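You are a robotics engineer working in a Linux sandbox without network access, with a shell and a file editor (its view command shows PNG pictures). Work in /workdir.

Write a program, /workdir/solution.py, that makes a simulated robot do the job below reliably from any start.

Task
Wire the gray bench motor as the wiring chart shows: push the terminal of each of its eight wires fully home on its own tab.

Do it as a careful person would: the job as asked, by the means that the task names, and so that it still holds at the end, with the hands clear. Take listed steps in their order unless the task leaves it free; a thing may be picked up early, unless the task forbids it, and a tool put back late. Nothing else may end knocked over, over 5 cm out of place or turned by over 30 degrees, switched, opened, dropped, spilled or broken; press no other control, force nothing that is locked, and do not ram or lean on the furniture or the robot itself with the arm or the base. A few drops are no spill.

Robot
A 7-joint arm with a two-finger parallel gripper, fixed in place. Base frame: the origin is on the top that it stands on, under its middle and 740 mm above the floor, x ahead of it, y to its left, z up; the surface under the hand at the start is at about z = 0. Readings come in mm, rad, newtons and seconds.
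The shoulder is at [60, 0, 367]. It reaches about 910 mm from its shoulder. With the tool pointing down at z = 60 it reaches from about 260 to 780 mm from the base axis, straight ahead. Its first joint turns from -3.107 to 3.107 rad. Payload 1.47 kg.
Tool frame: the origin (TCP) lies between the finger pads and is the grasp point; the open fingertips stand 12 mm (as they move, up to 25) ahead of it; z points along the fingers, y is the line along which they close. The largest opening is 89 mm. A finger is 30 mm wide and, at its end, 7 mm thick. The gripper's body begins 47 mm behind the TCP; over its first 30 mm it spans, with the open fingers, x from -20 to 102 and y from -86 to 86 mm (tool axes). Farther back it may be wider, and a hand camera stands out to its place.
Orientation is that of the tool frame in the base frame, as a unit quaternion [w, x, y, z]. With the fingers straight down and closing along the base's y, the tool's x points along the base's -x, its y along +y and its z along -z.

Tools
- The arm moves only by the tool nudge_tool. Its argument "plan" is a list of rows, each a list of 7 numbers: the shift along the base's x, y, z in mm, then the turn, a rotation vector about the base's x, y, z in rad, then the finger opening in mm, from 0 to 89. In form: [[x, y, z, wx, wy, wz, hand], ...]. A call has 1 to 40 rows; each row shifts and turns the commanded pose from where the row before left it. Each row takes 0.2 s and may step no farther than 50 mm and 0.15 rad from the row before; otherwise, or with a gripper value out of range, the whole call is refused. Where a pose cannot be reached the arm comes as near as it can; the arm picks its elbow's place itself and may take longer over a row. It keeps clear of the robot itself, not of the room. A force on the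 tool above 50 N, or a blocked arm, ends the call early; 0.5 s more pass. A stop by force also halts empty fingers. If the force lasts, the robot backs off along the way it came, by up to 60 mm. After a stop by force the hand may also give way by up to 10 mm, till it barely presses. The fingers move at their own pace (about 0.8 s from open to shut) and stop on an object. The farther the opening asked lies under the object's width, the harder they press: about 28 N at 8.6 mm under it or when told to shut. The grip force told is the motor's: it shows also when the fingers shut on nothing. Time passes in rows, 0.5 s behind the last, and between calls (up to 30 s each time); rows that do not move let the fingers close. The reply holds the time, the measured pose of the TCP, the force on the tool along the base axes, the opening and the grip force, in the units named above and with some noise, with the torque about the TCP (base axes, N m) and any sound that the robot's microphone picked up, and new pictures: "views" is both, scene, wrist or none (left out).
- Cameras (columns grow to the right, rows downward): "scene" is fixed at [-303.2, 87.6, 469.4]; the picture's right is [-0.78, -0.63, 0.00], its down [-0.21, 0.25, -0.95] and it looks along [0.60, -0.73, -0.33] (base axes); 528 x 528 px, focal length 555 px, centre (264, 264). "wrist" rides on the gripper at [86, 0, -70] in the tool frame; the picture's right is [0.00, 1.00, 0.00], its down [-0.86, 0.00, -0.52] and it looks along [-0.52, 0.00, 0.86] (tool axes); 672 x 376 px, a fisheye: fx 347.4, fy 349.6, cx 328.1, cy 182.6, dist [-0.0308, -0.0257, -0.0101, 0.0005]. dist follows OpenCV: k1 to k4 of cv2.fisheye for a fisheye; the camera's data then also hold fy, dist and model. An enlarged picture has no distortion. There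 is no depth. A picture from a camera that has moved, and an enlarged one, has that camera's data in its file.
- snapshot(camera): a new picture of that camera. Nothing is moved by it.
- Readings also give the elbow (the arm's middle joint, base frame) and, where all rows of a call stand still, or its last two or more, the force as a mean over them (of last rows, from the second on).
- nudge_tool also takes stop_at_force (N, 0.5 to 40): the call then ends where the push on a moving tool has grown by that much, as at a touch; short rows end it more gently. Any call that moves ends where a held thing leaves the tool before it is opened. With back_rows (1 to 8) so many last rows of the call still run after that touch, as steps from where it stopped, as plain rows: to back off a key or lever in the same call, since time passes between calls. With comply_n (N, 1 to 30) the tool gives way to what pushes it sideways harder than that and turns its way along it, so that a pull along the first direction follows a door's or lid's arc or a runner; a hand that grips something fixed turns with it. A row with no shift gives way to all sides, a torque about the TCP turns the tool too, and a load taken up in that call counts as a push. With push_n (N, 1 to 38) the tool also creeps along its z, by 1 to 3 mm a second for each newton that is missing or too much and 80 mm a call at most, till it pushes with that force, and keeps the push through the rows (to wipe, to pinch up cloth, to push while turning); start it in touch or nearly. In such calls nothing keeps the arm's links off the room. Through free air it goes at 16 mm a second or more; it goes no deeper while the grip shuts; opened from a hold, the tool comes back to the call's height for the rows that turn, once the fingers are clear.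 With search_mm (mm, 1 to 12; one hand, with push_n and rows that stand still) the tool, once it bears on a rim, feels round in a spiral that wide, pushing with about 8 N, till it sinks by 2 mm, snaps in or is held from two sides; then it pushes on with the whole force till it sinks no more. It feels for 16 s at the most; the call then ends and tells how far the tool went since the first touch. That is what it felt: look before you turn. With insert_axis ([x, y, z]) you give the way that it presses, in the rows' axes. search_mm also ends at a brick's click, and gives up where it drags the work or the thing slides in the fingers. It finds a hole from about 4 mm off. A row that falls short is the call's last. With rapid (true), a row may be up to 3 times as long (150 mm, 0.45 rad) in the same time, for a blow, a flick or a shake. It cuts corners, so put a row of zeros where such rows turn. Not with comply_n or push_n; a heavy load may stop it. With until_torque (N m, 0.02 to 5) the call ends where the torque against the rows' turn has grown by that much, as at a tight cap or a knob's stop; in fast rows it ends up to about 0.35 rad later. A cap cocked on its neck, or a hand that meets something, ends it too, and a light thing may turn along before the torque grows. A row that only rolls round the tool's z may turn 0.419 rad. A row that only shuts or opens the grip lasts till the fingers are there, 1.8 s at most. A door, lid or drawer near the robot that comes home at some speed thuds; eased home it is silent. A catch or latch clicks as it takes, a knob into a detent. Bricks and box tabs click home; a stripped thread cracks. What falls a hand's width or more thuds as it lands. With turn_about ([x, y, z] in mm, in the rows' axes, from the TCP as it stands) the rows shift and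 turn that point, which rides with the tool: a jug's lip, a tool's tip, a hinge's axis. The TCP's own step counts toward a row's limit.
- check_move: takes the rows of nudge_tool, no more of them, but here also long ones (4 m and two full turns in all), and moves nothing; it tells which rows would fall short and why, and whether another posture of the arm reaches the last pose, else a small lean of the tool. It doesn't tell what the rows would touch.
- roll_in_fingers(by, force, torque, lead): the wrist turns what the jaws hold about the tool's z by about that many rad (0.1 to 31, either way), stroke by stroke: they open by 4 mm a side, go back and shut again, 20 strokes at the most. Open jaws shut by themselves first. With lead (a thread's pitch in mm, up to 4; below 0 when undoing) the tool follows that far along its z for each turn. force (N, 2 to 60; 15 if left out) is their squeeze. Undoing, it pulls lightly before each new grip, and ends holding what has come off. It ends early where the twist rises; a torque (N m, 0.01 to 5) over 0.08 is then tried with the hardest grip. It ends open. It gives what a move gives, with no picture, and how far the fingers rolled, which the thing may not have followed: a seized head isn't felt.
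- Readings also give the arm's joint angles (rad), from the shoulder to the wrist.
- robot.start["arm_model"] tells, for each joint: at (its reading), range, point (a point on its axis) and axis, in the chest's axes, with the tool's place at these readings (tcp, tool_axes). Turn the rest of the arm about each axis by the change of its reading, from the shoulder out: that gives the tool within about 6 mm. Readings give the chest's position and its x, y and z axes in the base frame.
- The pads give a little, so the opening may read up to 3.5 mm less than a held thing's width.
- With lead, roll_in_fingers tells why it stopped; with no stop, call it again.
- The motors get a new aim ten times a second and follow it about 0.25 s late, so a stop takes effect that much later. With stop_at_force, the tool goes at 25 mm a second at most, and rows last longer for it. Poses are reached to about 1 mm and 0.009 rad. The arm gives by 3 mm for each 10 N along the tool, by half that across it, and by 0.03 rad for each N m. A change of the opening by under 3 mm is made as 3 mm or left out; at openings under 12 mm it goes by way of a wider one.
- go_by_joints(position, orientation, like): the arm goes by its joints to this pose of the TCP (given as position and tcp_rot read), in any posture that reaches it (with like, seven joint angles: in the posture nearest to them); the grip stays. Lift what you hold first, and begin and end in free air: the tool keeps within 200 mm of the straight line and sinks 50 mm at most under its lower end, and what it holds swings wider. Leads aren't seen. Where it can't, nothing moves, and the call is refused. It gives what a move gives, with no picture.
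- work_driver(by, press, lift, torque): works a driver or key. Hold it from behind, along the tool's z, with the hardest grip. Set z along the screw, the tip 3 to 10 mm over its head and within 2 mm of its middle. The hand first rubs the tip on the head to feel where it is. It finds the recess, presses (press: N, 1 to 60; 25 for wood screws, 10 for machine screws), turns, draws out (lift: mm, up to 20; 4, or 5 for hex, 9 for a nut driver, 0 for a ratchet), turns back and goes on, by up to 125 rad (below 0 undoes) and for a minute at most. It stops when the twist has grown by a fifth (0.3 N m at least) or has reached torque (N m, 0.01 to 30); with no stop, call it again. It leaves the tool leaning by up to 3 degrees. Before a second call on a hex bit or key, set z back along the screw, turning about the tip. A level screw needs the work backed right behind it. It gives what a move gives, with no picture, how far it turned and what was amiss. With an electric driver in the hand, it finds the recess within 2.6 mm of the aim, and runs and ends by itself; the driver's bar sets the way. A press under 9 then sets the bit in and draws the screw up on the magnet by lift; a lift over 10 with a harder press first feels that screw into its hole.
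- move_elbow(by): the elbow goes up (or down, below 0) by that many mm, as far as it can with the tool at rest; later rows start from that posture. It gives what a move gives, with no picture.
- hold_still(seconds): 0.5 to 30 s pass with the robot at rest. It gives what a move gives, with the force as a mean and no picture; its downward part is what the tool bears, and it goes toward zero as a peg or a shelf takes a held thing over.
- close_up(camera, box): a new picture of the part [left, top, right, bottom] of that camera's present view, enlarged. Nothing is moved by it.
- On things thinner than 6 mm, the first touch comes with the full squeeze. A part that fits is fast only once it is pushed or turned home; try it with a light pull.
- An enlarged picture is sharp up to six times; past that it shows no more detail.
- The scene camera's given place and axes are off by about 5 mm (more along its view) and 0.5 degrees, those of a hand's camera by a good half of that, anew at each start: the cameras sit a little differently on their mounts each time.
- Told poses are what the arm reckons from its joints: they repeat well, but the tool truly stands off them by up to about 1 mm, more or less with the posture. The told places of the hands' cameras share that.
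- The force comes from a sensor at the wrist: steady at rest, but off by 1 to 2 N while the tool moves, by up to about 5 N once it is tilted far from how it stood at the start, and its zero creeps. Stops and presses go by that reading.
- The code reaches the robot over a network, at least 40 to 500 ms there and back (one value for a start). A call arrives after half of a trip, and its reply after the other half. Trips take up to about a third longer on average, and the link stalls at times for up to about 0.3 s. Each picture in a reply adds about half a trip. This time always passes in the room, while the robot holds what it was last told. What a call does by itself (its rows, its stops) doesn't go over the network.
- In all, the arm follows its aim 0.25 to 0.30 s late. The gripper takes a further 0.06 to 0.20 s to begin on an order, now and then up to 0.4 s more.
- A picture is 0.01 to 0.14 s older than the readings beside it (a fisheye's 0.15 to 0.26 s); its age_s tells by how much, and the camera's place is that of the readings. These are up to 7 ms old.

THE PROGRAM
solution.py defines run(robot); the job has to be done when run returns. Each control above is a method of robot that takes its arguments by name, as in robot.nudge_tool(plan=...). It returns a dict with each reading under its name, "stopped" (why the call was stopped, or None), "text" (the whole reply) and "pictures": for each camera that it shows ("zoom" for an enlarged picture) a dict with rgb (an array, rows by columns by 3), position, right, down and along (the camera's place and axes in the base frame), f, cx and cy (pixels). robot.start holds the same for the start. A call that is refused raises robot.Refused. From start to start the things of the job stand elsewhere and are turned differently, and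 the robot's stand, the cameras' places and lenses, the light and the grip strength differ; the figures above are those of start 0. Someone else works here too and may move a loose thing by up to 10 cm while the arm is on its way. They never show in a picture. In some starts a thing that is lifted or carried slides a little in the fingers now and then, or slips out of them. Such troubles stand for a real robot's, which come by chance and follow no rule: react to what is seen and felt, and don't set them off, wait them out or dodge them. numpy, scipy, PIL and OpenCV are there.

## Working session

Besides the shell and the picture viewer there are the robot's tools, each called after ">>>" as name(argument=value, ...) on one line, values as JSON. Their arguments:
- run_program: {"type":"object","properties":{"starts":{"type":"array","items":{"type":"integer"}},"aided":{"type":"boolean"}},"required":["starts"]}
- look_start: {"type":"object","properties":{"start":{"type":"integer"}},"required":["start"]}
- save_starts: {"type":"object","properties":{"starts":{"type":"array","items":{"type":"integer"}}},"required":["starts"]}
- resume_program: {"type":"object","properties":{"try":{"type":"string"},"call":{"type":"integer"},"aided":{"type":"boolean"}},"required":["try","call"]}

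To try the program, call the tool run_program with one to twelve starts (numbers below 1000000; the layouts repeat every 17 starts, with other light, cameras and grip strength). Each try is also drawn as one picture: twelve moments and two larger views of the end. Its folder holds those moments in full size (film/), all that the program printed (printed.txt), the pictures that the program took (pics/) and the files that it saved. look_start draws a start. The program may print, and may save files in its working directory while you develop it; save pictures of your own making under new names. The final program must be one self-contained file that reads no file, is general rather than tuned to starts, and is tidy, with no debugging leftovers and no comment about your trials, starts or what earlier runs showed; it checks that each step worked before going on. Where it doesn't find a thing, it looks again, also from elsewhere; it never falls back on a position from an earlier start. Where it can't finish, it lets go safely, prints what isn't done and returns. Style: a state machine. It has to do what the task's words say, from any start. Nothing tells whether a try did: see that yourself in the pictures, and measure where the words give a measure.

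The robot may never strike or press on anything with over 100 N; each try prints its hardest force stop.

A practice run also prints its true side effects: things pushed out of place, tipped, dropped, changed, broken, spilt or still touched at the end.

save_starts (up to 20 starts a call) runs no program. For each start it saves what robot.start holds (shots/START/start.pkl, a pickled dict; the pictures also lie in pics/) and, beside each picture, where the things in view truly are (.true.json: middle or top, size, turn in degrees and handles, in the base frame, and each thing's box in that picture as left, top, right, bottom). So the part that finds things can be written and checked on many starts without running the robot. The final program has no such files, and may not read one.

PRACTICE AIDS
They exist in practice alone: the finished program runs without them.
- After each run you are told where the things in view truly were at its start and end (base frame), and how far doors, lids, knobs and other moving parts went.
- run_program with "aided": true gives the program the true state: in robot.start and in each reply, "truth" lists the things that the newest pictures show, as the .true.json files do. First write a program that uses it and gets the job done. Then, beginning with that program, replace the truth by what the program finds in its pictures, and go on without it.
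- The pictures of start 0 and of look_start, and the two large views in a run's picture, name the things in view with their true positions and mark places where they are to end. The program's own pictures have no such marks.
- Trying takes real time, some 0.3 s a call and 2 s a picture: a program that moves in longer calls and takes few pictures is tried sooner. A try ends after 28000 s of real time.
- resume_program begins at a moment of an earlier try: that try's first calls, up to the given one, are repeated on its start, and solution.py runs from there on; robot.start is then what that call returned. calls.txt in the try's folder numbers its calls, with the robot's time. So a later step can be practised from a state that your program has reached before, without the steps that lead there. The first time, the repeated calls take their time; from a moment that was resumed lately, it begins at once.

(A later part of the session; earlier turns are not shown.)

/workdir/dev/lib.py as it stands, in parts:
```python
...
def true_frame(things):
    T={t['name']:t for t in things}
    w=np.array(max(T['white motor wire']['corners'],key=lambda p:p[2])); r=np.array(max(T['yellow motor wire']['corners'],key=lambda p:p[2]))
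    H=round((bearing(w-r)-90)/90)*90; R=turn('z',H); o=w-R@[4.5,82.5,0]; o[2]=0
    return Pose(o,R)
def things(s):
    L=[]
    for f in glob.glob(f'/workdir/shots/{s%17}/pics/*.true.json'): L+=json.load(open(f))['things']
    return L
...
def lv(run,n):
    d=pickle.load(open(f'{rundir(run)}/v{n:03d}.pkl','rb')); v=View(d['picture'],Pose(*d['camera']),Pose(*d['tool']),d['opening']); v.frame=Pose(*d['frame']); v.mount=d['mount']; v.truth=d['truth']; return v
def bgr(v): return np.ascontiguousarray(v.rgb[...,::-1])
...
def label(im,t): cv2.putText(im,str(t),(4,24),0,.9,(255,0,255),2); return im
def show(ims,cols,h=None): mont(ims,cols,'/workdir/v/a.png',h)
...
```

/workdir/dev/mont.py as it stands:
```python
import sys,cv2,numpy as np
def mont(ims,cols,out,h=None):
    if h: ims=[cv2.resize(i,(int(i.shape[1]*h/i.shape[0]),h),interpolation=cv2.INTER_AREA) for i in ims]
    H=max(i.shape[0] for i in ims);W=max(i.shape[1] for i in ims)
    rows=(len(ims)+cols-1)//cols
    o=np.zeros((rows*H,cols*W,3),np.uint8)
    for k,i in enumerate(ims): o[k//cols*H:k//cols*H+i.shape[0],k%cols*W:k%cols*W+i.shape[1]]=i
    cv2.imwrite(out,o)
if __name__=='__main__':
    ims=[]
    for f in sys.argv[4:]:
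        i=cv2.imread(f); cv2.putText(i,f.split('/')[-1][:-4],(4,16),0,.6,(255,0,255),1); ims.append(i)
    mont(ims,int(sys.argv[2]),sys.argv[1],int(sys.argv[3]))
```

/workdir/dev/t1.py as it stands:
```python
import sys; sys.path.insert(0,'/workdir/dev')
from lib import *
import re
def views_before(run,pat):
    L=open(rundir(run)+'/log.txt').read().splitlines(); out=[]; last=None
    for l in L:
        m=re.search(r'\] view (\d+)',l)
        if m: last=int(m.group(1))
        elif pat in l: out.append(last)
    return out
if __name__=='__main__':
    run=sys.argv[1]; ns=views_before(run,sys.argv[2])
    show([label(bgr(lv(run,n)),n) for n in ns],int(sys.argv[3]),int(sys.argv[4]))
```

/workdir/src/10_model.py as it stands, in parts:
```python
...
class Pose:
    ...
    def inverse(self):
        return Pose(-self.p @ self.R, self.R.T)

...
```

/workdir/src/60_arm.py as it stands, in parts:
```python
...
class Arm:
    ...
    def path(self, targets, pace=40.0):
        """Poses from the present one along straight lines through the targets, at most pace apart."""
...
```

View /workdir/v/a.png

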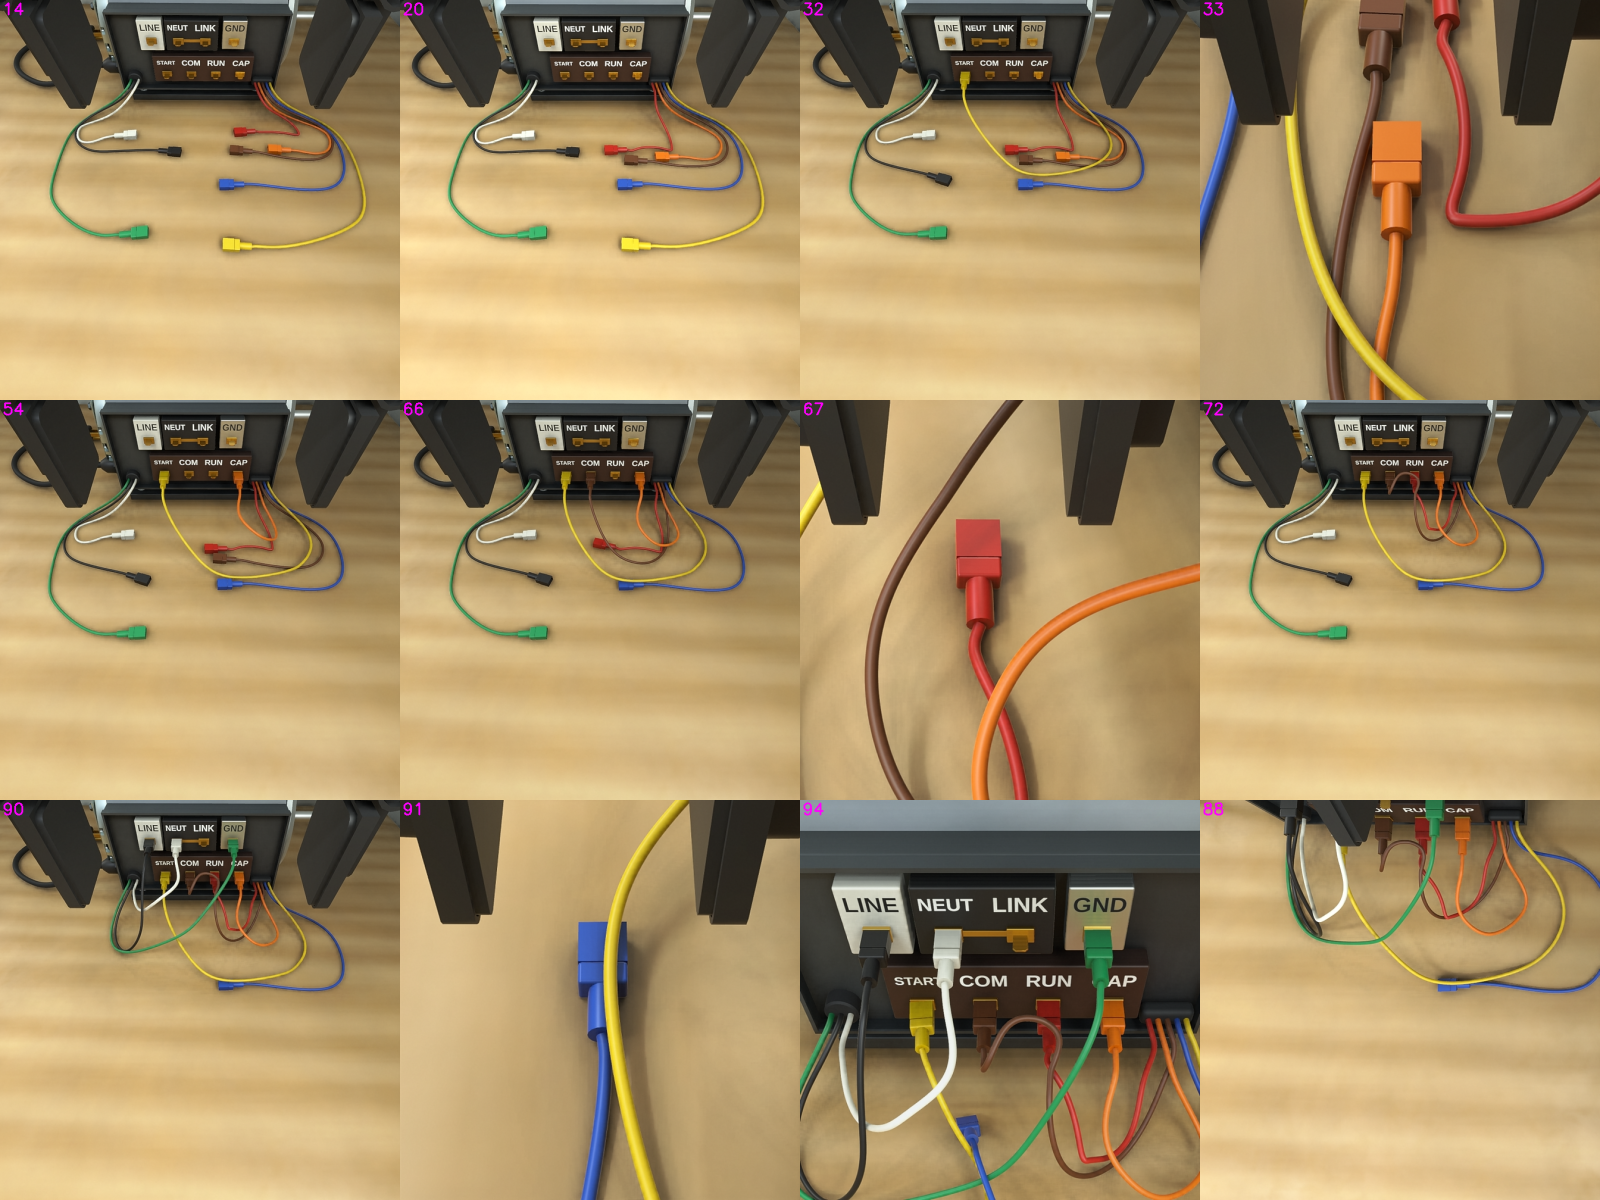

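```bash
cd /workdir && grep -v "view [0-9]" runs/016_start10/log.txt | grep -v "calib " | cut -c1-170 | head -52; echo ======; grep -v "view [0-9]" runs/016_start15/log.txt | grep "^\[" | grep -v "calib\|== \(approach\|pick\|carry\|push\|release\|choose\|survey\|withdraw\)" | cut -c1-250 | head -60
```

```text
[0s c0] == find_motor None
   c3 n40 w89 [343.5  28.6 449.8] yaw107.1 tilt-18.3 F [-0.4 -0.3 -0.2] 88.8 0.0 j7=1.16  
   c4 n3 w89 [343.8  28.5 450.5] yaw87.2 tilt-19.9 F [-0.2  0.   0.1] 88.8 0.0 j7=1.45  
[12s c6] find_board 6.98 35
[12s c6] == calibrate None
   c7 n4 w89 [-109.1    0.4  380.4] yaw0.4 tilt-0.3 F [ 0.2 -0.1  0. ] 88.8 0.0 j7=1.57  
   c8 n7 w89 [-109.7   -0.5  199.4] yaw-0.1 tilt0.4 F [-0.2  0.1  0. ] 88.8 0.1 j7=1.63  
   c11 n5 w89 [-75.2 -45.4 119.6] yaw34.9 tilt0.0 F [0.  0.3 0.2] 88.8 0.0 j7=0.95  
   c14 n10 w89 [-75.3  54.8 119.7] yaw-35.2 tilt0.0 F [ 0.4 -0.1  0.2] 88.8 0.0 j7=2.21  
   c17 n5 w89 [-49.9   5.7  99.3] yaw0.0 tilt-0.1 F [0.1 0.1 0.2] 88.8 0.0 j7=1.57  
   c20 n4 w89 [-54.2   4.9  90.3] yaw0.2 tilt25.2 F [0.2 0.1 0.2] 88.8 0.1 j7=0.78  
   c23 n7 w17 [-149.9    0.1  200.3] yaw0.0 tilt-19.8 F [-0.  -0.1  0.2] 16.8 0.1 j7=2.40  
[34s c25] fingers 44 [ 0.05  0.04 -0.01 -0.02 -0.01  0.01  0.01  0.02] [0.14 0.14 0.1  0.09 0.12] [-4.79  2.46 -0.21  0.03  0.02 -0.66  1.9  -0.91 -2.29  0.18  0.07  0.26
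[36s c27] == read_chart None
   c28 n9 w89 [-170.3   -0.2  300.1] yaw-0.1 tilt44.8 F [ 0.5  0.1 -0.3] 88.8 0.1 j7=1.93  
[40s c30] == survey None
   c31 n10 w89 [-51.9 -85.9 220.8] yaw-0.1 tilt-24.6 F [-0.3  0.2  0.2] 88.8 0.1 j7=2.64  
   c34 n5 w89 [-52.1  85.7 220.2] yaw0.1 tilt-25.4 F [-0.2  0.1 -0. ] 88.8 0.1 j7=2.47  
   c37 n5 w89 [-195.9    0.2  194.7] yaw-0.1 tilt6.9 F [0.3 0.5 0.1] 88.8 0.1 j7=1.43  
[50s c39] loose {0: (-188, -30, 3, 87, 0, 0), 1: (-115, -47, 3, 87, 0, 0), 2: (-55, -35, 3, 93, 0, 0), 3: (-87, -41, 3, 84, 0, 0), 4: (-108, 32, 3, -86, 0, 0), 5: (-33, 3
[50s c39] == choose None
[50s c39] rest [-5. 85. 39.] (array([-76.11,  80.  ,  29.49]), 2)
[50s c39] plan 5 False (81, 35.0, array([0., 0., 0.]))
[50s c39] == approach 5
   c40 n4 w35 [-56.   31.3 150.2] yaw2.4 tilt23.9 F [ 0.4  0.1 -0.2] 34.8 0.1 j7=1.15  
   c41 n4 w35 [-55.6  30.6  79.3] yaw2.3 tilt24.1 F [ 0.7  0.3 -0.2] 34.8 0.0 j7=0.89  
[59s c43] close look [-32.85  31.61   3.3 ] [-88.3  -0.   -0. ] [ 0.48 -0.1   0.  ] 0.93
[59s c43] rest [-5. 85. 39.] (array([-76.11,  80.  ,  29.49]), 2)
[59s c43] plan 5 False (81, 35.0, array([0., 0., 0.]))
[59s c43] == pick 5
   c44 n1 w35 [-53.1  31.5  75. ] yaw1.6 tilt24.3 F [ 0.4  0.1 -0.3] 34.8 0.1 j7=0.85  
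   c45 n4 w35 [-37.4  31.1  39. ] yaw1.6 tilt24.3 F [ 0.6 -0.1  0.3] 34.8 0.1 j7=0.68  
   c47 n6 w35 [-32.8  31.3  29.5] yaw1.6 tilt23.7 F [-0.5 -0.1  2.1] 34.8 0.1 j7=0.67  
[65s c47] down [ 0.11 -0.27 -0.01]
   c48 n1 w22 [-32.8  31.6  29.8] yaw1.5 tilt23.8 F [-0.1 -0.2  2.9] 27.6 16.2 j7=0.67  
[66s c48] == set_down 5
   c49 n3 w22 [-38.2  31.1  42.3] yaw1.6 tilt23.7 F [ 0.3  0.3 -0.1] 27.6 16.3 j7=0.74  
[69s c51] devlook ('TRUE', array([ 7.73, -0.73, 22.82]), 102)
   c52 n7 w22 [-76.   80.6  43.7] yaw1.7 tilt24.1 F [ 0.2  0.  -0.2] 27.6 16.4 j7=0.06  
   c53 n5 w22 [-76.6  79.9  29.9] yaw1.7 tilt24.1 F [ 0.3 -0.3  0.6] 27.6 16.8 j7=-0.02  
[74s c55] devlook ('TRUE', array([ 7.63, -0.63, 22.66]), 102)
   c56 n1 w35 [-76.6  79.9  29.8] yaw1.7 tilt24.1 F [ 0.3 -0.2  0.1] 34.8 0.1 j7=-0.02  
[75s c56] == withdraw 5
   c57 n4 w35 [-88.6  79.3  56.9] yaw1.7 tilt24.1 F [ 0.4 -0.1 -0.2] 34.8 0.1 j7=0.07  
   c58 n5 w35 [-125.6   78.1  139.3] yaw1.7 tilt24.1 F [ 1.  -0.2 -0.3] 34.8 0.0 j7=-0.34  
[78s c58] == survey 5
   c59 n7 w89 [-51.6 -84.8 219.6] yaw-0.0 tilt-24.9 F [-0.1  0.1 -0. ] 88.8 0.1 j7=-0.44  
   c62 n5 w89 [-52.1  85.5 219.9] yaw-0.1 tilt-25.1 F [0. 0. 0.] 88.8 0.1 j7=-0.04  
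   c65 n5 w89 [-195.    -0.   194.9] yaw-0.0 tilt7.1 F [ 0.4 -0.1  0. ] 88.8 0.1 j7=-0.86  
[88s c67] loose {0: (-187, -30, 3, 88, 0, 0), 1: (-115, -48, 3, 87, 0, 0), 2: (-54, -35, 3, 93, 0, 0), 3: (-86, -41, 3, 84, 0, 0), 4: (-107, 32, 3, -86, 0, 0), 5: (-81, 6
[88s c67] == choose 5
[88s c67] rest [-5. 85. 39.] (array([-72.5 ,  99.66,  25.8 ]), -116)
======
[0s c0] == find_motor None
[5s c5] find_board 7.02 38
[27s c24] fingers 47 [-0.09 -0.07 -0.04 -0.05 -0.01  0.    0.01  0.  ] [0.08 0.06 0.35 0.08 0.07] [-3.77 -2.96 -0.07 -0.01  0.01  0.32 -1.58  1.61  5.78  0.32 -0.18 -0.15 -0.01]
[29s c26] == read_chart None
[44s c38] loose {0: (-177, -20, 3, 93, 0, 0), 1: (-111, -38, 3, 90, 0, 0), 2: (-25, -78, 3, 89, 0, 0), 3: (-80, -51, 3, 94, 0, 0), 4: (-121, 57, 3, -88, 0, 0), 5: (-47, 41, 3, -84, 0, 0), 6: (-138, -86, 3, 94, 0, 0), 7: (-169, 45, 3, -86, 0, 0)}
[44s c38] rest [ -9. -71.  39.] (array([-86.96,   8.08,  29.33]), -1)
[44s c38] plan 2 False (179, 35.0, array([0., 0., 0.]))
[52s c42] close look [-23.3 -78.3   3.3] [89.9  0.  -0. ] [ 1.27 -0.46  0.  ] 0.97
[52s c42] rest [ -9. -69.  41.] (array([-86.96,   8.01,  29.33]), 0)
[52s c42] plan 2 False (182, 35.0, array([0., 0., 0.]))
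[58s c46] down [-0.33 -0.38  1.12]
[59s c47] == set_down 2
[62s c50] devlook ('TRUE', array([ 9.87, -0.57, 23.38]), 101)
[68s c54] devlook ('TRUE', array([ 9.58, -0.01, 22.98]), 101)
[83s c66] loose {0: (-177, -20, 3, 93, 0, 0), 1: (-111, -38, 3, 93, 0, 0), 2: (-70, 2, 6, 77, 2, 39), 3: (-80, -49, 3, 92, 0, 0), 4: (-121, 58, 3, -88, 0, 0), 5: (-47, 41, 3, -84, 0, 0), 6: (-138, -86, 3, 95, 0, 0), 7: (-169, 45, 3, -86, 0, 0)}
[83s c66] rest [-5. 85. 39.] (array([-63.44,  80.5 ,  28.71]), 6)
[83s c66] plan 5 False (77, 35.0, array([0., 0., 0.]))
[95s c70] close look [-45.46  41.22   3.31] [-84.4   0.    0. ] [ 1.42 -0.15  0.  ] 0.96
[95s c70] rest [-5. 85. 39.] (array([-65.74,  80.22,  29.19]), 6)
[95s c70] plan 5 False (78, 35.0, array([0., 0., 0.]))
[102s c74] down [-0.08 -0.51  0.86]
[103s c75] == set_down 5
[105s c78] devlook ('TRUE', array([10.38, -0.11, 24.19]), 94)
[110s c82] devlook ('TRUE', array([10.64, -0.3 , 24.1 ]), 94)
[125s c94] loose {0: (-177, -20, 3, 93, 0, 0), 1: (-111, -38, 3, 93, 0, 0), 2: (-70, 2, 6, 77, 1, 40), 3: (-80, -50, 3, 92, 0, 0), 4: (-121, 57, 3, -88, 0, 0), 5: (-73, 65, 3, -107, 0, 0), 6: (-139, -86, 3, 95, 0, 0), 7: (-169, 45, 3, -86, 0, 0)}
[125s c94] rest [-5. 85. 39.] (array([-72.58,  99.5 ,  25.8 ]), -107)
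[125s c94] plan 5 False (12, 14, array([0., 0., 0.]))
[142s c98] close look [-73.54  64.35   3.31] [-107.3    0.    -0. ] [-0.45 -0.53  0.  ] 0.88
[142s c98] rest [-5. 85. 39.] (array([-72.42,  99.46,  25.8 ]), -107)
[142s c98] plan 5 False (3, 14, array([0., 0., 0.]))
[151s c104] down [-0.1  -0.55 -0.24]
[153s c105] == set_down 5
[155s c108] devlook ('TRUE', array([-12.33,  -0.99,  22.53]), 91)
[159s c112] devlook ('TRUE', array([-11.9 ,  -0.83,  23.42]), 91)
[179s c124] loose {0: (-177, -20, 3, 93, 0, 0), 1: (-111, -38, 3, 93, 0, 0), 2: (-70, 2, 6, 77, 2, 40), 3: (-80, -49, 3, 92, 0, 0), 4: (-120, 61, 3, -101, 0, 0), 5: (-80, 76, 3, -117, 0, 0), 6: (-138, -86, 3, 95, 0, 0), 7: (-169, 45, 3, -89, 0, 0)}
[179s c124] costs {2: 0.0, 3: 121.4, 1: 80.0, 0: 120.0}
[179s c124] plan 2 True (0, 17, array([0., 0., 0.]))
[192s c128] close look [-68.61   3.11   5.32] [77.3  2.9 39.2] [ 1.39  1.01 -0.89] 0.96
[192s c128] plan 2 True (0, 17, array([0., 0., 0.]))
[199s c132] down [-0.43  0.26 -0.13]
[215s c145] loose {0: (-177, -20, 3, 93, 0, 0), 1: (-111, -38, 3, 93, 0, 0), 2: (-70, 2, 6, 77, 2, 41), 3: (-80, -49, 3, 92, 0, 0), 4: (-120, 61, 3, -101, 0, 0), 5: (-80, 76, 3, -117, 0, 0), 6: (-138, -86, 3, 95, 0, 0), 7: (-169, 45, 3, -89, 0, 0)}
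[215s c145] costs {2: 0.0, 3: 113.8, 1: 80.0, 0: 120.0}
[215s c145] plan 2 True (0, 17, array([0., 0., 0.]))
[228s c149] close look [-68.37   3.38   5.38] [77.1  2.8 39.6] [ 1.56  1.29 -1.  ] 0.95
[228s c149] plan 2 True (0, 17, array([0., 0., 0.]))
[234s c153] down [0.27 0.41 0.28]
[251s c166] loose {0: (-177, -20, 3, 92, 0, 0), 1: (-111, -38, 3, 92, 0, 0), 2: (-69, 2, 6, 76, 2, 40), 3: (-80, -49, 3, 92, 0, 0), 4: (-120, 62, 3, -101, 0, 0), 5: (-80, 77, 3, -117, 0, 0), 6: (-138, -86, 3, 95, 0, 0), 7: (-169, 45, 3, -89, 0, 0)}
[251s c166] costs {2: 0.0, 3: 116.0, 1: 80.0, 0: 120.0}
[251s c166] plan 2 True (0, 17, array([0., 0., 0.]))
[264s c170] close look [-67.65   3.58   5.11] [76.6  2.4 38.7] [ 1.8   1.46 -1.1 ] 0.94
[264s c170] plan 2 True (0, 17, array([0., 0., 0.]))
[271s c174] down [ 0.02 -0.56 -0.15]
[288s c187] loose {0: (-177, -20, 3, 93, 0, 0), 1: (-110, -38, 3, 93, 0, 0), 2: (-69, 2, 6, 76, 1, 39), 3: (-80, -49, 3, 92, 0, 0), 4: (-119, 62, 3, -101, 0, 0), 5: (-80, 77, 3, -118, 0, 0), 6: (-138, -86, 3, 95, 0, 0), 7: (-169, 45, 3, -89, 0, 0)}
[288s c187] costs {2: 0.0, 3: 111.4, 1: 80.0, 0: 120.0}
[288s c187] plan 2 True (0, 17, array([0., 0., 0.]))
[300s c191] close look [-67.17   2.91   5.34] [76.1  2.9 38.7] [ 1.35  1.1  -0.81] 0.96
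[300s c191] plan 2 True (2, 19, array([0., 0., 0.]))
[307s c195] down [-0.36  0.4  -0.75]
[323s c208] loose {0: (-177, -20, 3, 93, 0, 0), 1: (-111, -38, 3, 93, 0, 0), 2: (-71, 1, 6, 77, 2, 39), 3: (-80, -51, 3, 89, 0, 0), 4: (-120, 62, 3, -101, 0, 0), 5: (-80, 77, 3, -117, 0, 0), 6: (-138, -86, 3, 95, 0, 0), 7: (-169, 45, 3, -88, 0, 0)}
[323s c208] costs {2: 0.0, 3: 108.6, 1: 82.0, 0: 120.0}
```

```bash
cd /workdir && python - <<'E'
import sys; sys.path.insert(0,'/workdir/dev')
from lib import *
for s in range(17):
    T=things(s); F=true_frame(T).inverse(); D={t['name']:t for t in T}
    row=[]
    for n in 'red orange brown blue yellow white black green'.split():
        w=D.get(n+' motor wire'); t=D.get(n+' spade terminal')
        c=F(w['corners']); L=np.linalg.norm(np.diff(c,axis=0),axis=1).sum()
        p=F(t['centre']) if t else [0,0]
        row.append(f"{n[:3]} {L:.0f}({p[0]:.0f},{p[1]:.0f})")
    print(s,F.inverse().p[:2],' '.join(row))
print({k:v for k,v in D['red spade terminal'].items()}); print(D['red motor wire'])
E
```

```text
0 [ 259.5 -505.5] red 138(-50,-84) ora 215(-84,-40) bro 280(-114,-32) blu 289(-136,-90) yel 346(-188,-82) whi 213(-50,52) bla 284(-102,48) gre 363(-190,62)
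1 [ 359.5 -505.5] red 138(-46,-92) ora 184(-74,-70) bro 237(-110,-60) blu 288(-140,-84) yel 413(-184,-48) whi 184(-66,74) bla 277(-96,74) gre 361(-170,30)
2 [555.5 309.5] red 150(-38,-36) ora 174(-83,-91) bro 280(-109,-27) blu 286(-131,-81) yel 369(-149,-30) whi 214(-50,55) bla 282(-108,62) gre 396(-182,84)
3 [ 359.5 -555.5] red 134(-58,-88) ora 203(-72,-40) bro 225(-112,-96) blu 332(-130,-34) yel 345(-208,-68) whi 223(-60,62) bla 284(-116,94) gre 389(-170,102)
4 [ 309.5 -455.5] red 104(-26,-82) ora 219(-82,-28) bro 234(-102,-80) blu 340(-144,-48) yel 451(-206,-50) whi 240(-78,34) bla 267(-102,86) gre 342(-150,76)
5 [ 359.5 -455.5] red 130(-60,-96) ora 209(-82,-46) bro 236(-114,-78) blu 290(-142,-66) yel 420(-180,-40) whi 223(-58,58) bla 284(-102,40) gre 373(-164,98)
6 [ 359.5 -505.5] red 152(-48,-54) ora 153(-78,-92) bro 241(-80,-46) blu 328(-128,-32) yel 443(-196,-34) whi 207(-54,98) bla 281(-80,40) gre 351(-184,66)
7 [ 359.5 -505.5] red 139(-54,-68) ora 215(-84,-44) bro 276(-114,-54) blu 343(-144,-62) yel 435(-192,-58) whi 198(-74,90) bla 279(-110,102) gre 366(-186,30)
8 [ 309.5 -555.5] red 140(-48,-90) ora 211(-82,-44) bro 224(-102,-90) blu 344(-140,-36) yel 426(-180,-24) whi 214(-48,82) bla 270(-84,64) gre 356(-168,30)
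9 [ 359.5 -555.5] red 154(-34,-28) ora 182(-86,-76) bro 281(-116,-36) blu 288(-124,-80) yel 344(-206,-90) whi 208(-34,82) bla 260(-92,100) gre 379(-164,104)
10 [405.5 259.5] red 165(-56,-34) ora 222(-89,-40) bro 283(-116,-48) blu 289(-144,-86) yel 431(-188,-31) whi 211(-35,32) bla 289(-109,32) gre 360(-189,54)
11 [505.5 259.5] red 134(-41,-85) ora 185(-74,-62) bro 233(-109,-89) blu 332(-144,-43) yel 451(-200,-34) whi 210(-42,44) bla 258(-94,90) gre 364(-158,56)
12 [ 309.5 -505.5] red 148(-38,-42) ora 211(-74,-24) bro 234(-102,-74) blu 338(-140,-48) yel 408(-172,-44) whi 221(-54,68) bla 272(-84,46) gre 361(-172,68)
13 [ 309.5 -455.5] red 198(-52,-64) ora 182(-84,-82) bro 235(-116,-82) blu 331(-136,-38) yel 435(-194,-62) whi 222(-54,70) bla 286(-124,76) gre 360(-190,70)
14 [ 359.5 -455.5] red 160(-48,-38) ora 186(-78,-58) bro 275(-112,-44) blu 289(-142,-72) yel 345(-176,-92) whi 208(-34,66) bla 279(-106,56) gre 350(-148,62)
15 [ 359.5 -505.5] red 101(-24,-78) ora 206(-80,-52) bro 276(-110,-38) blu 290(-138,-88) yel 417(-176,-22) whi 214(-46,40) bla 291(-120,56) gre 356(-168,44)
16 [ 309.5 -505.5] red 152(-34,-24) ora 209(-76,-44) bro 235(-106,-74) blu 333(-136,-40) yel 421(-182,-62) whi 206(-38,64) bla 284(-110,74) gre 354(-158,52)
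{'name': 'red spade terminal', 'centre': [276.0, -530.0, 3.0], 'size': [11.0, 7.0, 27.0], 'yaw': 4.0, 'tilt': 90, 'foot_top_z': [0.0, 7.0], 'box': [323, 397, 332, 411]}
{'name': 'red motor wire', 'centre': [272.0, -578.0, 12.0], 'corners': [[241.0, -582.0, 2.0], [263.0, -595.0, 4.0], [314.0, -572.0, 40.0], [277.0, -544.0, 3.0]], 'top_z': 40.0, 'box': [309, 361, 361, 398]}
```

```bash
cd /workdir && python - <<'E'
import sys; sys.path.insert(0,'/workdir/dev')
from lib import *
from t1 import views_before
ims=[]
for run,ks in (('016_start15',(0,1,2,3)),('016_start0',(0,1,2,3)),('016_start4',(0,1,2,3))):
    ns=views_before(run,'loose {')
    ims+=[label(np.ascontiguousarray(bgr(lv(run,ns[k]))[::-1,::-1][:400,60:-20]),f'{run[4:]} {k}') for k in ks]
show(ims,4,290)
E
grep -h "loose\|rest \[\|plan " runs/016_start4/log.txt runs/016_start0/log.txt | cut -c1-230
```

```text
[52s c38] loose {0: (-206, -50, 3, 87, 0, 0), 1: (-102, -79, 3, 92, 0, 0), 2: (-26, -83, 3, 92, 0, 0), 3: (-82, -27, 3, 83, 0, 0), 4: (-102, 86, 3, -83, 0, 0), 5: (-79, 34, 3, -91, 0, 0), 6: (-144, -49, 3, 93, 0, 0), 7: (-151, 75,
[52s c38] rest [ -5. -69.  39.] (array([ -78.96, -144.12,   29.33]), 2)
[52s c38] plan 2 False (160, 35.0, array([0., 0., 0.]))
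[61s c42] rest [ -5. -69.  39.] (array([ -78.95, -144.17,   29.33]), 3)
[61s c42] plan 2 False (150, 35.0, array([0., 0., 0.]))
[96s c66] loose {0: (-206, -50, 3, 88, 0, 0), 1: (-102, -77, 3, 93, 0, 0), 2: (-68, -141, 3, 110, 0, 0), 3: (-82, -27, 3, 85, 0, 0), 4: (-102, 86, 3, -83, 0, 0), 5: (-79, 34, 3, -92, 0, 0), 6: (-144, -48, 3, 94, 0, 0), 7: (-151, 7
[96s c66] rest [-5. 83. 41.] (array([-69.68, 100.05,  25.8 ]), -92)
[96s c66] plan 5 False (11, 19, array([0., 0., 0.]))
[112s c70] rest [-5. 83. 41.] (array([-69.67, 100.05,  25.8 ]), -92)
[112s c70] plan 5 False (2, 19, array([0., 0., 0.]))
[157s c96] loose {0: (-206, -50, 3, 88, 0, 0), 1: (-102, -77, 3, 93, 0, 0), 2: (-68, -141, 3, 110, 0, 0), 3: (-82, -27, 3, 86, 0, 0), 4: (-102, 86, 3, -83, 0, 0), 5: (-77, 76, 3, -105, 0, 0), 6: (-144, -48, 3, 94, 0, 0), 7: (-150,
[157s c96] plan 2 True (20, 17, array([  6.76, -18.82,   0.  ]))
[168s c100] plan 2 True (20, 17, array([  5.73, -19.16,   0.  ]))
[198s c119] loose {0: (-206, -50, 3, 89, 0, 0), 1: (-102, -75, 3, 92, 0, 0), 2: (-70, -127, 6, 95, 14, 38), 3: (-82, -26, 3, 85, 0, 0), 4: (-102, 86, 3, -83, 0, 0), 5: (-77, 76, 3, -105, 0, 0), 6: (-144, -48, 3, 94, 0, 0), 7: (-15
[198s c119] plan 2 True (22, 17, array([  2.98, -34.87,   0.  ]))
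[209s c123] plan 2 True (21, 19, array([  1.89, -19.91,   0.  ]))
[242s c143] loose {0: (-206, -50, 3, 89, 0, 0), 1: (-102, -75, 3, 92, 0, 0), 2: (-71, -123, 6, 92, 15, 20), 3: (-83, -25, 3, 86, 0, 0), 4: (-102, 86, 3, -83, 0, 0), 5: (-77, 76, 3, -105, 0, 0), 6: (-144, -48, 3, 94, 0, 0), 7: (-15
[242s c143] plan 2 True (28, 14, array([  1.34, -34.97,   0.  ]))
[254s c147] plan 2 True (22, 19, array([  0.87, -34.99,   0.  ]))
[41s c38] loose {0: (-187, -82, 3, 97, 0, 0), 1: (-113, -33, 3, 96, 0, 0), 2: (-48, -84, 3, 89, 0, 0), 3: (-82, -40, 3, 89, 0, 0), 4: (-100, 46, 3, -89, 0, 0), 5: (-49, 52, 3, -94, 0, 0), 6: (-136, -91, 3, 98, 0, 0), 7: (-189, 61,
[41s c38] rest [ -5. -69.  39.] (array([-83.51,  20.45,  26.62]), -31)
[41s c38] plan 2 False (72, 35.0, array([0., 0., 0.]))
[60s c42] rest [ -5. -69.  39.] (array([-83.6 ,  20.29,  26.62]), -29)
[60s c42] plan 2 False (73, 35.0, array([0., 0., 0.]))
[89s c66] loose {0: (-187, -81, 3, 98, 0, 0), 1: (-113, -33, 3, 96, 0, 0), 2: (-70, 12, 3, 61, 0, 0), 4: (-100, 46, 3, -89, 0, 0), 5: (-49, 52, 3, -94, 0, 0), 6: (-136, -91, 3, 98, 0, 0), 7: (-189, 61, 3, -91, 0, 0)}
[89s c66] rest [-5. 83. 41.] (array([-63.42,  87.67,  28.71]), -4)
[89s c66] plan 5 False (74, 35.0, array([0., 0., 0.]))
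[115s c70] rest [-5. 83. 41.] (array([-63.43,  79.56,  28.71]), -5)
[115s c70] plan 5 False (75, 35.0, array([0., 0., 0.]))
[141s c94] loose {0: (-187, -81, 3, 97, 0, 0), 1: (-113, -33, 3, 96, 0, 0), 2: (-70, 12, 3, 61, 0, 0), 4: (-100, 48, 3, -97, 0, 0), 5: (-73, 71, 3, -118, 0, 0), 6: (-136, -91, 3, 98, 0, 0), 7: (-189, 62, 3, -93, 0, 0)}
[141s c94] rest [-5. 83. 41.] (array([-63.96, 117.81,  28.71]), -28)
[141s c94] plan 5 False (73, 35.0, array([0., 0., 0.]))
[166s c98] rest [-5. 83. 41.] (array([-63.92, 117.89,  28.71]), -27)
[166s c98] plan 5 False (75, 35.0, array([0., 0., 0.]))
[195s c122] loose {0: (-187, -82, 3, 97, 0, 0), 1: (-113, -33, 3, 96, 0, 0), 2: (-69, 11, 3, 61, 0, 0), 4: (-87, 74, 4, 74, -20, -81), 5: (-77, 116, 8, -146, 4, 41), 6: (-136, -92, 3, 98, 0, 0), 7: (-189, 61, 3, -95, 0, 0)}
[195s c122] plan 2 True (0, 17, array([0., 0., 0.]))
[220s c126] plan 2 True (0, 17, array([0., 0., 0.]))
```

View /workdir/v/a.png

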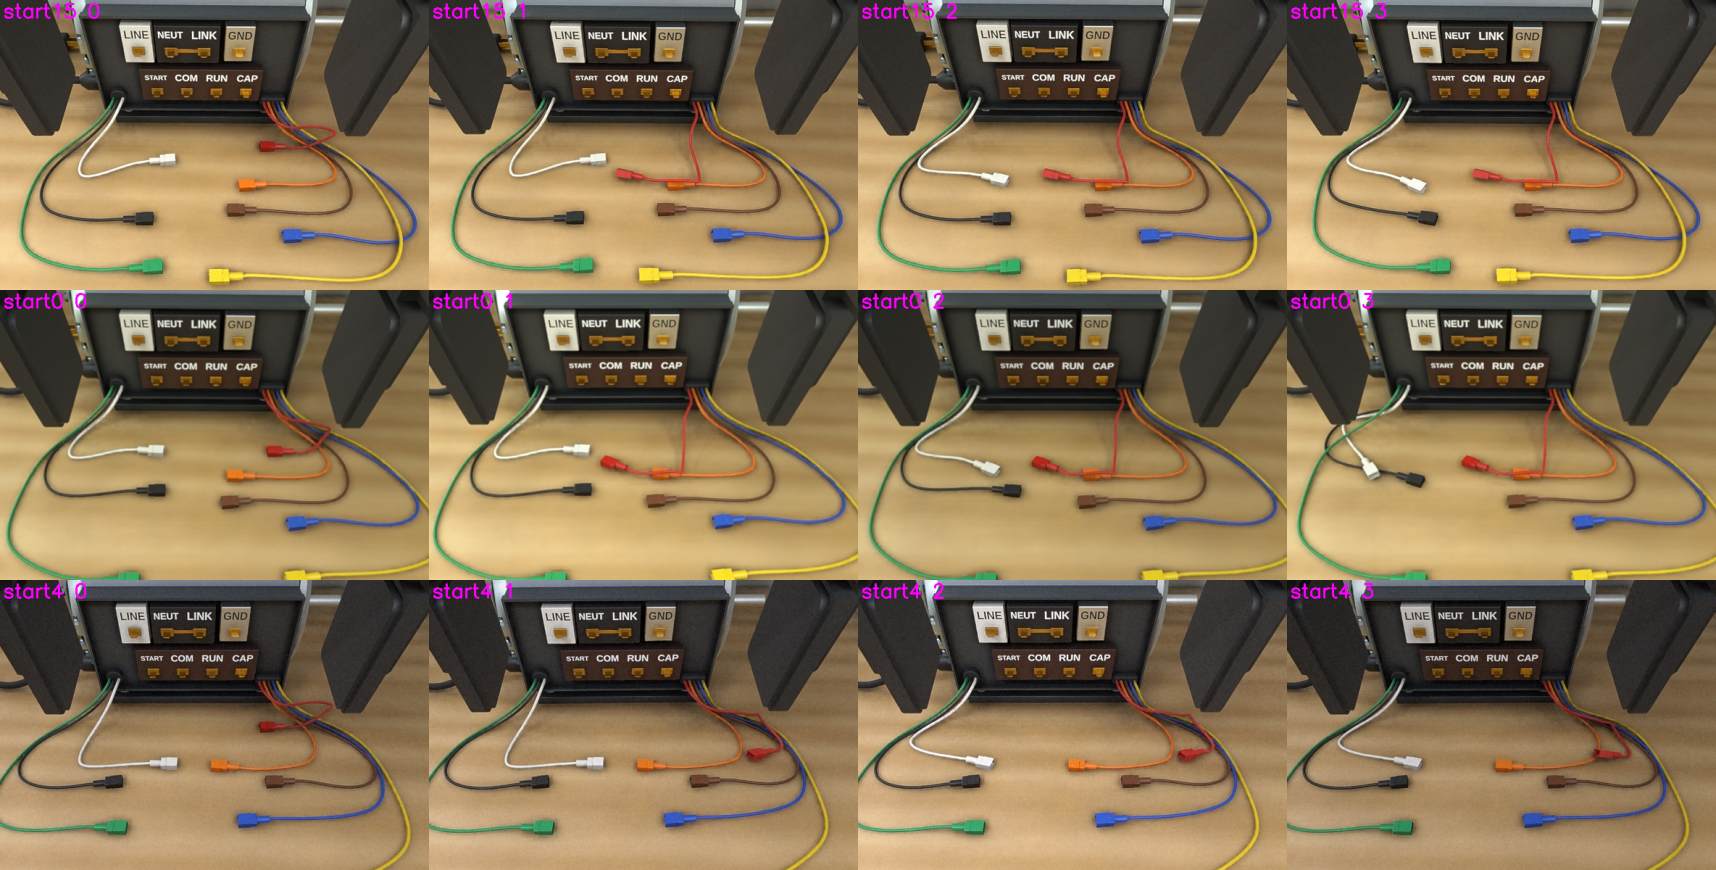

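```bash
cd /workdir && grep -A3 "down \[" runs/016_start15/log.txt | grep "w0 \|w22 " | cut -c1-120; echo; sed -n '/c100\] close/,/c110 /p' runs/016_start4/log.txt | cut -c1-150;  sed -n '/c123\] close/,/c134 /p' runs/016_start4/log.txt | cut -c1-150; python - <<'E'
import sys; sys.path.insert(0,'/workdir/dev')
from lib import *
from t1 import views_before
ims=[]
for run,ks in (('016_start15',(0,3)),('016_start4',(2,3,4)),('016_start0',(3,))):
    ns=views_before(run,'close look')
    ims+=[label(np.ascontiguousarray(bgr(lv(run,ns[k]))[::-1,::-1]),f'{run[4:]} {k}') for k in ks]
ns=views_before('016_start15','loose {'); print(ns)
ims+=[label(np.ascontiguousarray(bgr(lv('016_start15',n))[::-1,::-1]),f'15 v{n}') for n in ns[-9:][:6]]
show(ims,4,400)
E
```

```text
   c47 n1 w22 [-27.1 -78.9  30.6] yaw0.5 tilt29.8 F [ 0.4 -0.8  2.4] 27.5 21.3 j7=1.53  
   c48 n3 w22 [-33.  -77.6  41.5] yaw0.5 tilt29.7 F [ 0.6 -1.1 -0.4] 27.5 21.2 j7=1.53  
   c75 n1 w22 [-42.9  41.   30.6] yaw5.8 tilt17.9 F [ 0.5 -0.7  1.1] 27.2 21.4 j7=1.62  
   c76 n3 w22 [-47.7  41.   43.3] yaw5.7 tilt17.8 F [ 0.5 -0.5 -0.2] 27.2 21.5 j7=1.61  
   c105 n1 w0 [-69.9  75.5  26.8] yaw-107.3 tilt0.2 F [0.1 0.2 0.3] 10.8 28.5 j7=-1.75  
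   c106 n3 w0 [-69.5  76.1  39.8] yaw-107.3 tilt0.1 F [ 0.   0.  -0.1] 10.8 28.6 j7=-1.77  
   c133 n1 w0 [-72.   -9.4  27. ] yaw77.0 tilt3.0 F [-0.1  0.   0.2] 12.5 27.8 j7=0.63  
   c154 n1 w0 [-71.1  -8.9  27.5] yaw77.0 tilt2.8 F [-0.1  0.   0.1] 12.5 28.0 j7=0.53  
   c175 n1 w0 [-70.6  -9.3  26.9] yaw76.8 tilt2.7 F [-0.1 -0.   0.2] 12.5 27.6 j7=0.46  
   c196 n1 w0 [-72.6  -8.8  26.4] yaw76.2 tilt2.6 F [-0.4 -0.1  0. ] 12.5 28.2 j7=0.38  
   c219 n1 w0 [-71.6 -11.3  26.7] yaw77.6 tilt2.6 F [-0.2  0.1  0.4] 12.5 27.9 j7=0.31  
   c242 n1 w0 [-71.  -11.6  27. ] yaw77.4 tilt2.7 F [-0.3  0.  -0.1] 12.5 27.3 j7=0.28  
   c265 n1 w0 [-72.5 -11.1  27.1] yaw76.8 tilt3.1 F [-0.4  0.2  0.5] 12.5 28.4 j7=0.25  
   c318 n1 w0 [-108.8  -49.7   25.8] yaw92.2 tilt0.1 F [-0.3  0.1  0.5] 10.8 28.5 j7=-0.11  
   c319 n4 w0 [-108.7  -49.7   55.6] yaw92.2 tilt0.1 F [-0.4  0.1 -0.1] 10.8 28.3 j7=-0.09  
   c357 n1 w0 [-174.6  -31.3   26.2] yaw92.4 tilt-0.2 F [-0.5  0.3  0.5] 10.8 27.7 j7=-0.26  
   c358 n4 w0 [-174.6  -31.3   56. ] yaw92.4 tilt-0.2 F [-0.5  0.4  0.5] 10.8 28.1 j7=-0.23  
   c397 n1 w0 [-79.3 -61.9  25. ] yaw91.7 tilt0.2 F [-0.2  0.2  0. ] 2.0 27.8 j7=-0.02  
   c418 n1 w22 [-79.8 -25.3  28.1] yaw2.5 tilt3.0 F [0.1 0.1 0.3] 27.2 20.6 j7=1.30  
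   c419 n3 w22 [-80.1 -25.2  41.5] yaw2.5 tilt3.0 F [-0.2  0.3 -0.4] 27.2 21.2 j7=1.31  
   c449 n1 w0 [ -92.1 -145.7   27.5] yaw107.8 tilt0.1 F [ 0.1  0.4 -0.2] 0.0 25.3 j7=-0.24  
   c473 n1 w0 [ -92.4 -126.    27.7] yaw108.3 tilt0.3 F [ 0.3  0.3 -0.1] 0.5 27.6 j7=-0.28  
   c497 n1 w0 [ -95.9 -106.8   27.4] yaw110.9 tilt0.1 F [ 0.3  0.3 -0. ] 10.8 27.7 j7=-0.38  

[168s c100] close look [ -68.59 -139.03    3.3 ] [106.6   0.    0. ] [-0.49  1.55  0.  ] 0.63
[168s c100] plan 2 True (20, 17, array([  5.73, -19.16,   0.  ]))
[168s c100] == pick 2
   c101 n1 w17 [ -58.7 -169.9   75.6] yaw106.8 tilt0.1 F [-0.1 -0.2 -0.1] 16.8 0.1 j7=-0.17  
   c102 n4 w17 [ -60.  -170.    36.5] yaw106.4 tilt-0.2 F [-0.2 -0.3  0.1] 16.8 0.0 j7=-0.16  
   c104 n3 w17 [ -59.4 -169.8   28.1] yaw106.4 tilt-0.1 F [ 0.2 -0.2  0.8] 16.8 0.0 j7=-0.16  stopped in row 3: the force on the tool changed by as mu
   c105 n1 w17 [ -59.3 -169.9   28.1] yaw106.4 tilt-0.1 F [0.1 0.2 0.4] 16.8 0.0 j7=-0.16  
[177s c105] down [ 0.09 -0.16  2.26]
   c106 n6 w17 [ -64.7 -150.5   28.4] yaw106.8 tilt0.1 F [ 0.  -0.1  0. ] 16.8 0.0 j7=-0.18  
   c107 n1 w0 [ -65.7 -152.2   30.5] yaw106.8 tilt-0.0 F [-0.4 -0.4  1.7] 0.0 21.8 j7=-0.18  
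   c108 n1 w17 [ -66.1 -150.4   28.2] yaw106.8 tilt0.3 F [-0.2 -0.3  0.9] 16.8 0.1 j7=-0.19  
[181s c108] == withdraw 2
   c109 n4 w17 [ -65.  -150.6   59.1] yaw106.8 tilt0.3 F [ 0.1  0.1 -0.1] 16.8 0.1 j7=-0.18  
   c110 n5 w17 [ -66.1 -151.3  148.6] yaw106.8 tilt0.3 F [-0.1 -0.2 -0.4] 16.8 0.0 j7=-0.16  
[209s c123] close look [ -70.46 -125.99    6.31] [95.4 14.4 37.8] [-0.28  0.7   0.36] 0.94
[209s c123] plan 2 True (21, 19, array([  1.89, -19.91,   0.  ]))
[209s c123] == pick 2
   c124 n1 w19 [ -67.6 -175.3   77.6] yaw95.1 tilt14.5 F [ 0.2 -0.2 -0.2] 18.8 0.0 j7=0.06  
   c125 n5 w19 [ -68.3 -166.1   38. ] yaw95.7 tilt14.4 F [ 0.  -0.2  0.2] 18.8 0.0 j7=0.03  
   c127 n3 w19 [ -69.2 -163.2   31. ] yaw95.7 tilt14.3 F [ 0.1 -0.2  0.9] 18.8 0.1 j7=0.02  
   c128 n12 w19 [ -69.1 -163.4   30.9] yaw95.2 tilt14.2 F [0.1 0.6 1.3] 18.8 0.0 j7=0.03  stopped in row 4: the force on the tool changed by as much a
   c129 n1 w19 [ -69.2 -163.4   31. ] yaw95.2 tilt14.2 F [0.2 0.1 0.4] 18.8 0.0 j7=0.03  
[219s c129] down [-0.22 -0.15  2.22]
   c130 n6 w19 [ -71.2 -143.5   31.9] yaw95.2 tilt14.3 F [ 0.1  0.2 -0.1] 18.8 0.0 j7=-0.01  
   c131 n1 w0 [ -71.2 -143.5   31.6] yaw95.6 tilt14.3 F [ 0.1  0.  -0.1] 0.0 23.3 j7=-0.02  
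   c132 n1 w19 [ -71.2 -143.4   31.5] yaw95.6 tilt14.3 F [ 0.1 -0.  -0.1] 18.8 0.0 j7=-0.02  
[224s c132] == withdraw 2
   c133 n4 w19 [ -70.9 -150.3   60.5] yaw95.6 tilt14.3 F [ 0.  -0.  -0.2] 18.8 0.0 j7=-0.01  
   c134 n5 w19 [ -67.6 -172.2  147.2] yaw95.6 tilt14.3 F [-0.   0.3 -0.3] 18.8 0.0 j7=0.05  
[14, 20, 26, 32, 36, 40, 44, 48, 52, 56, 60, 64, 68, 74, 80, 84, 90, 94, 98, 104]
```

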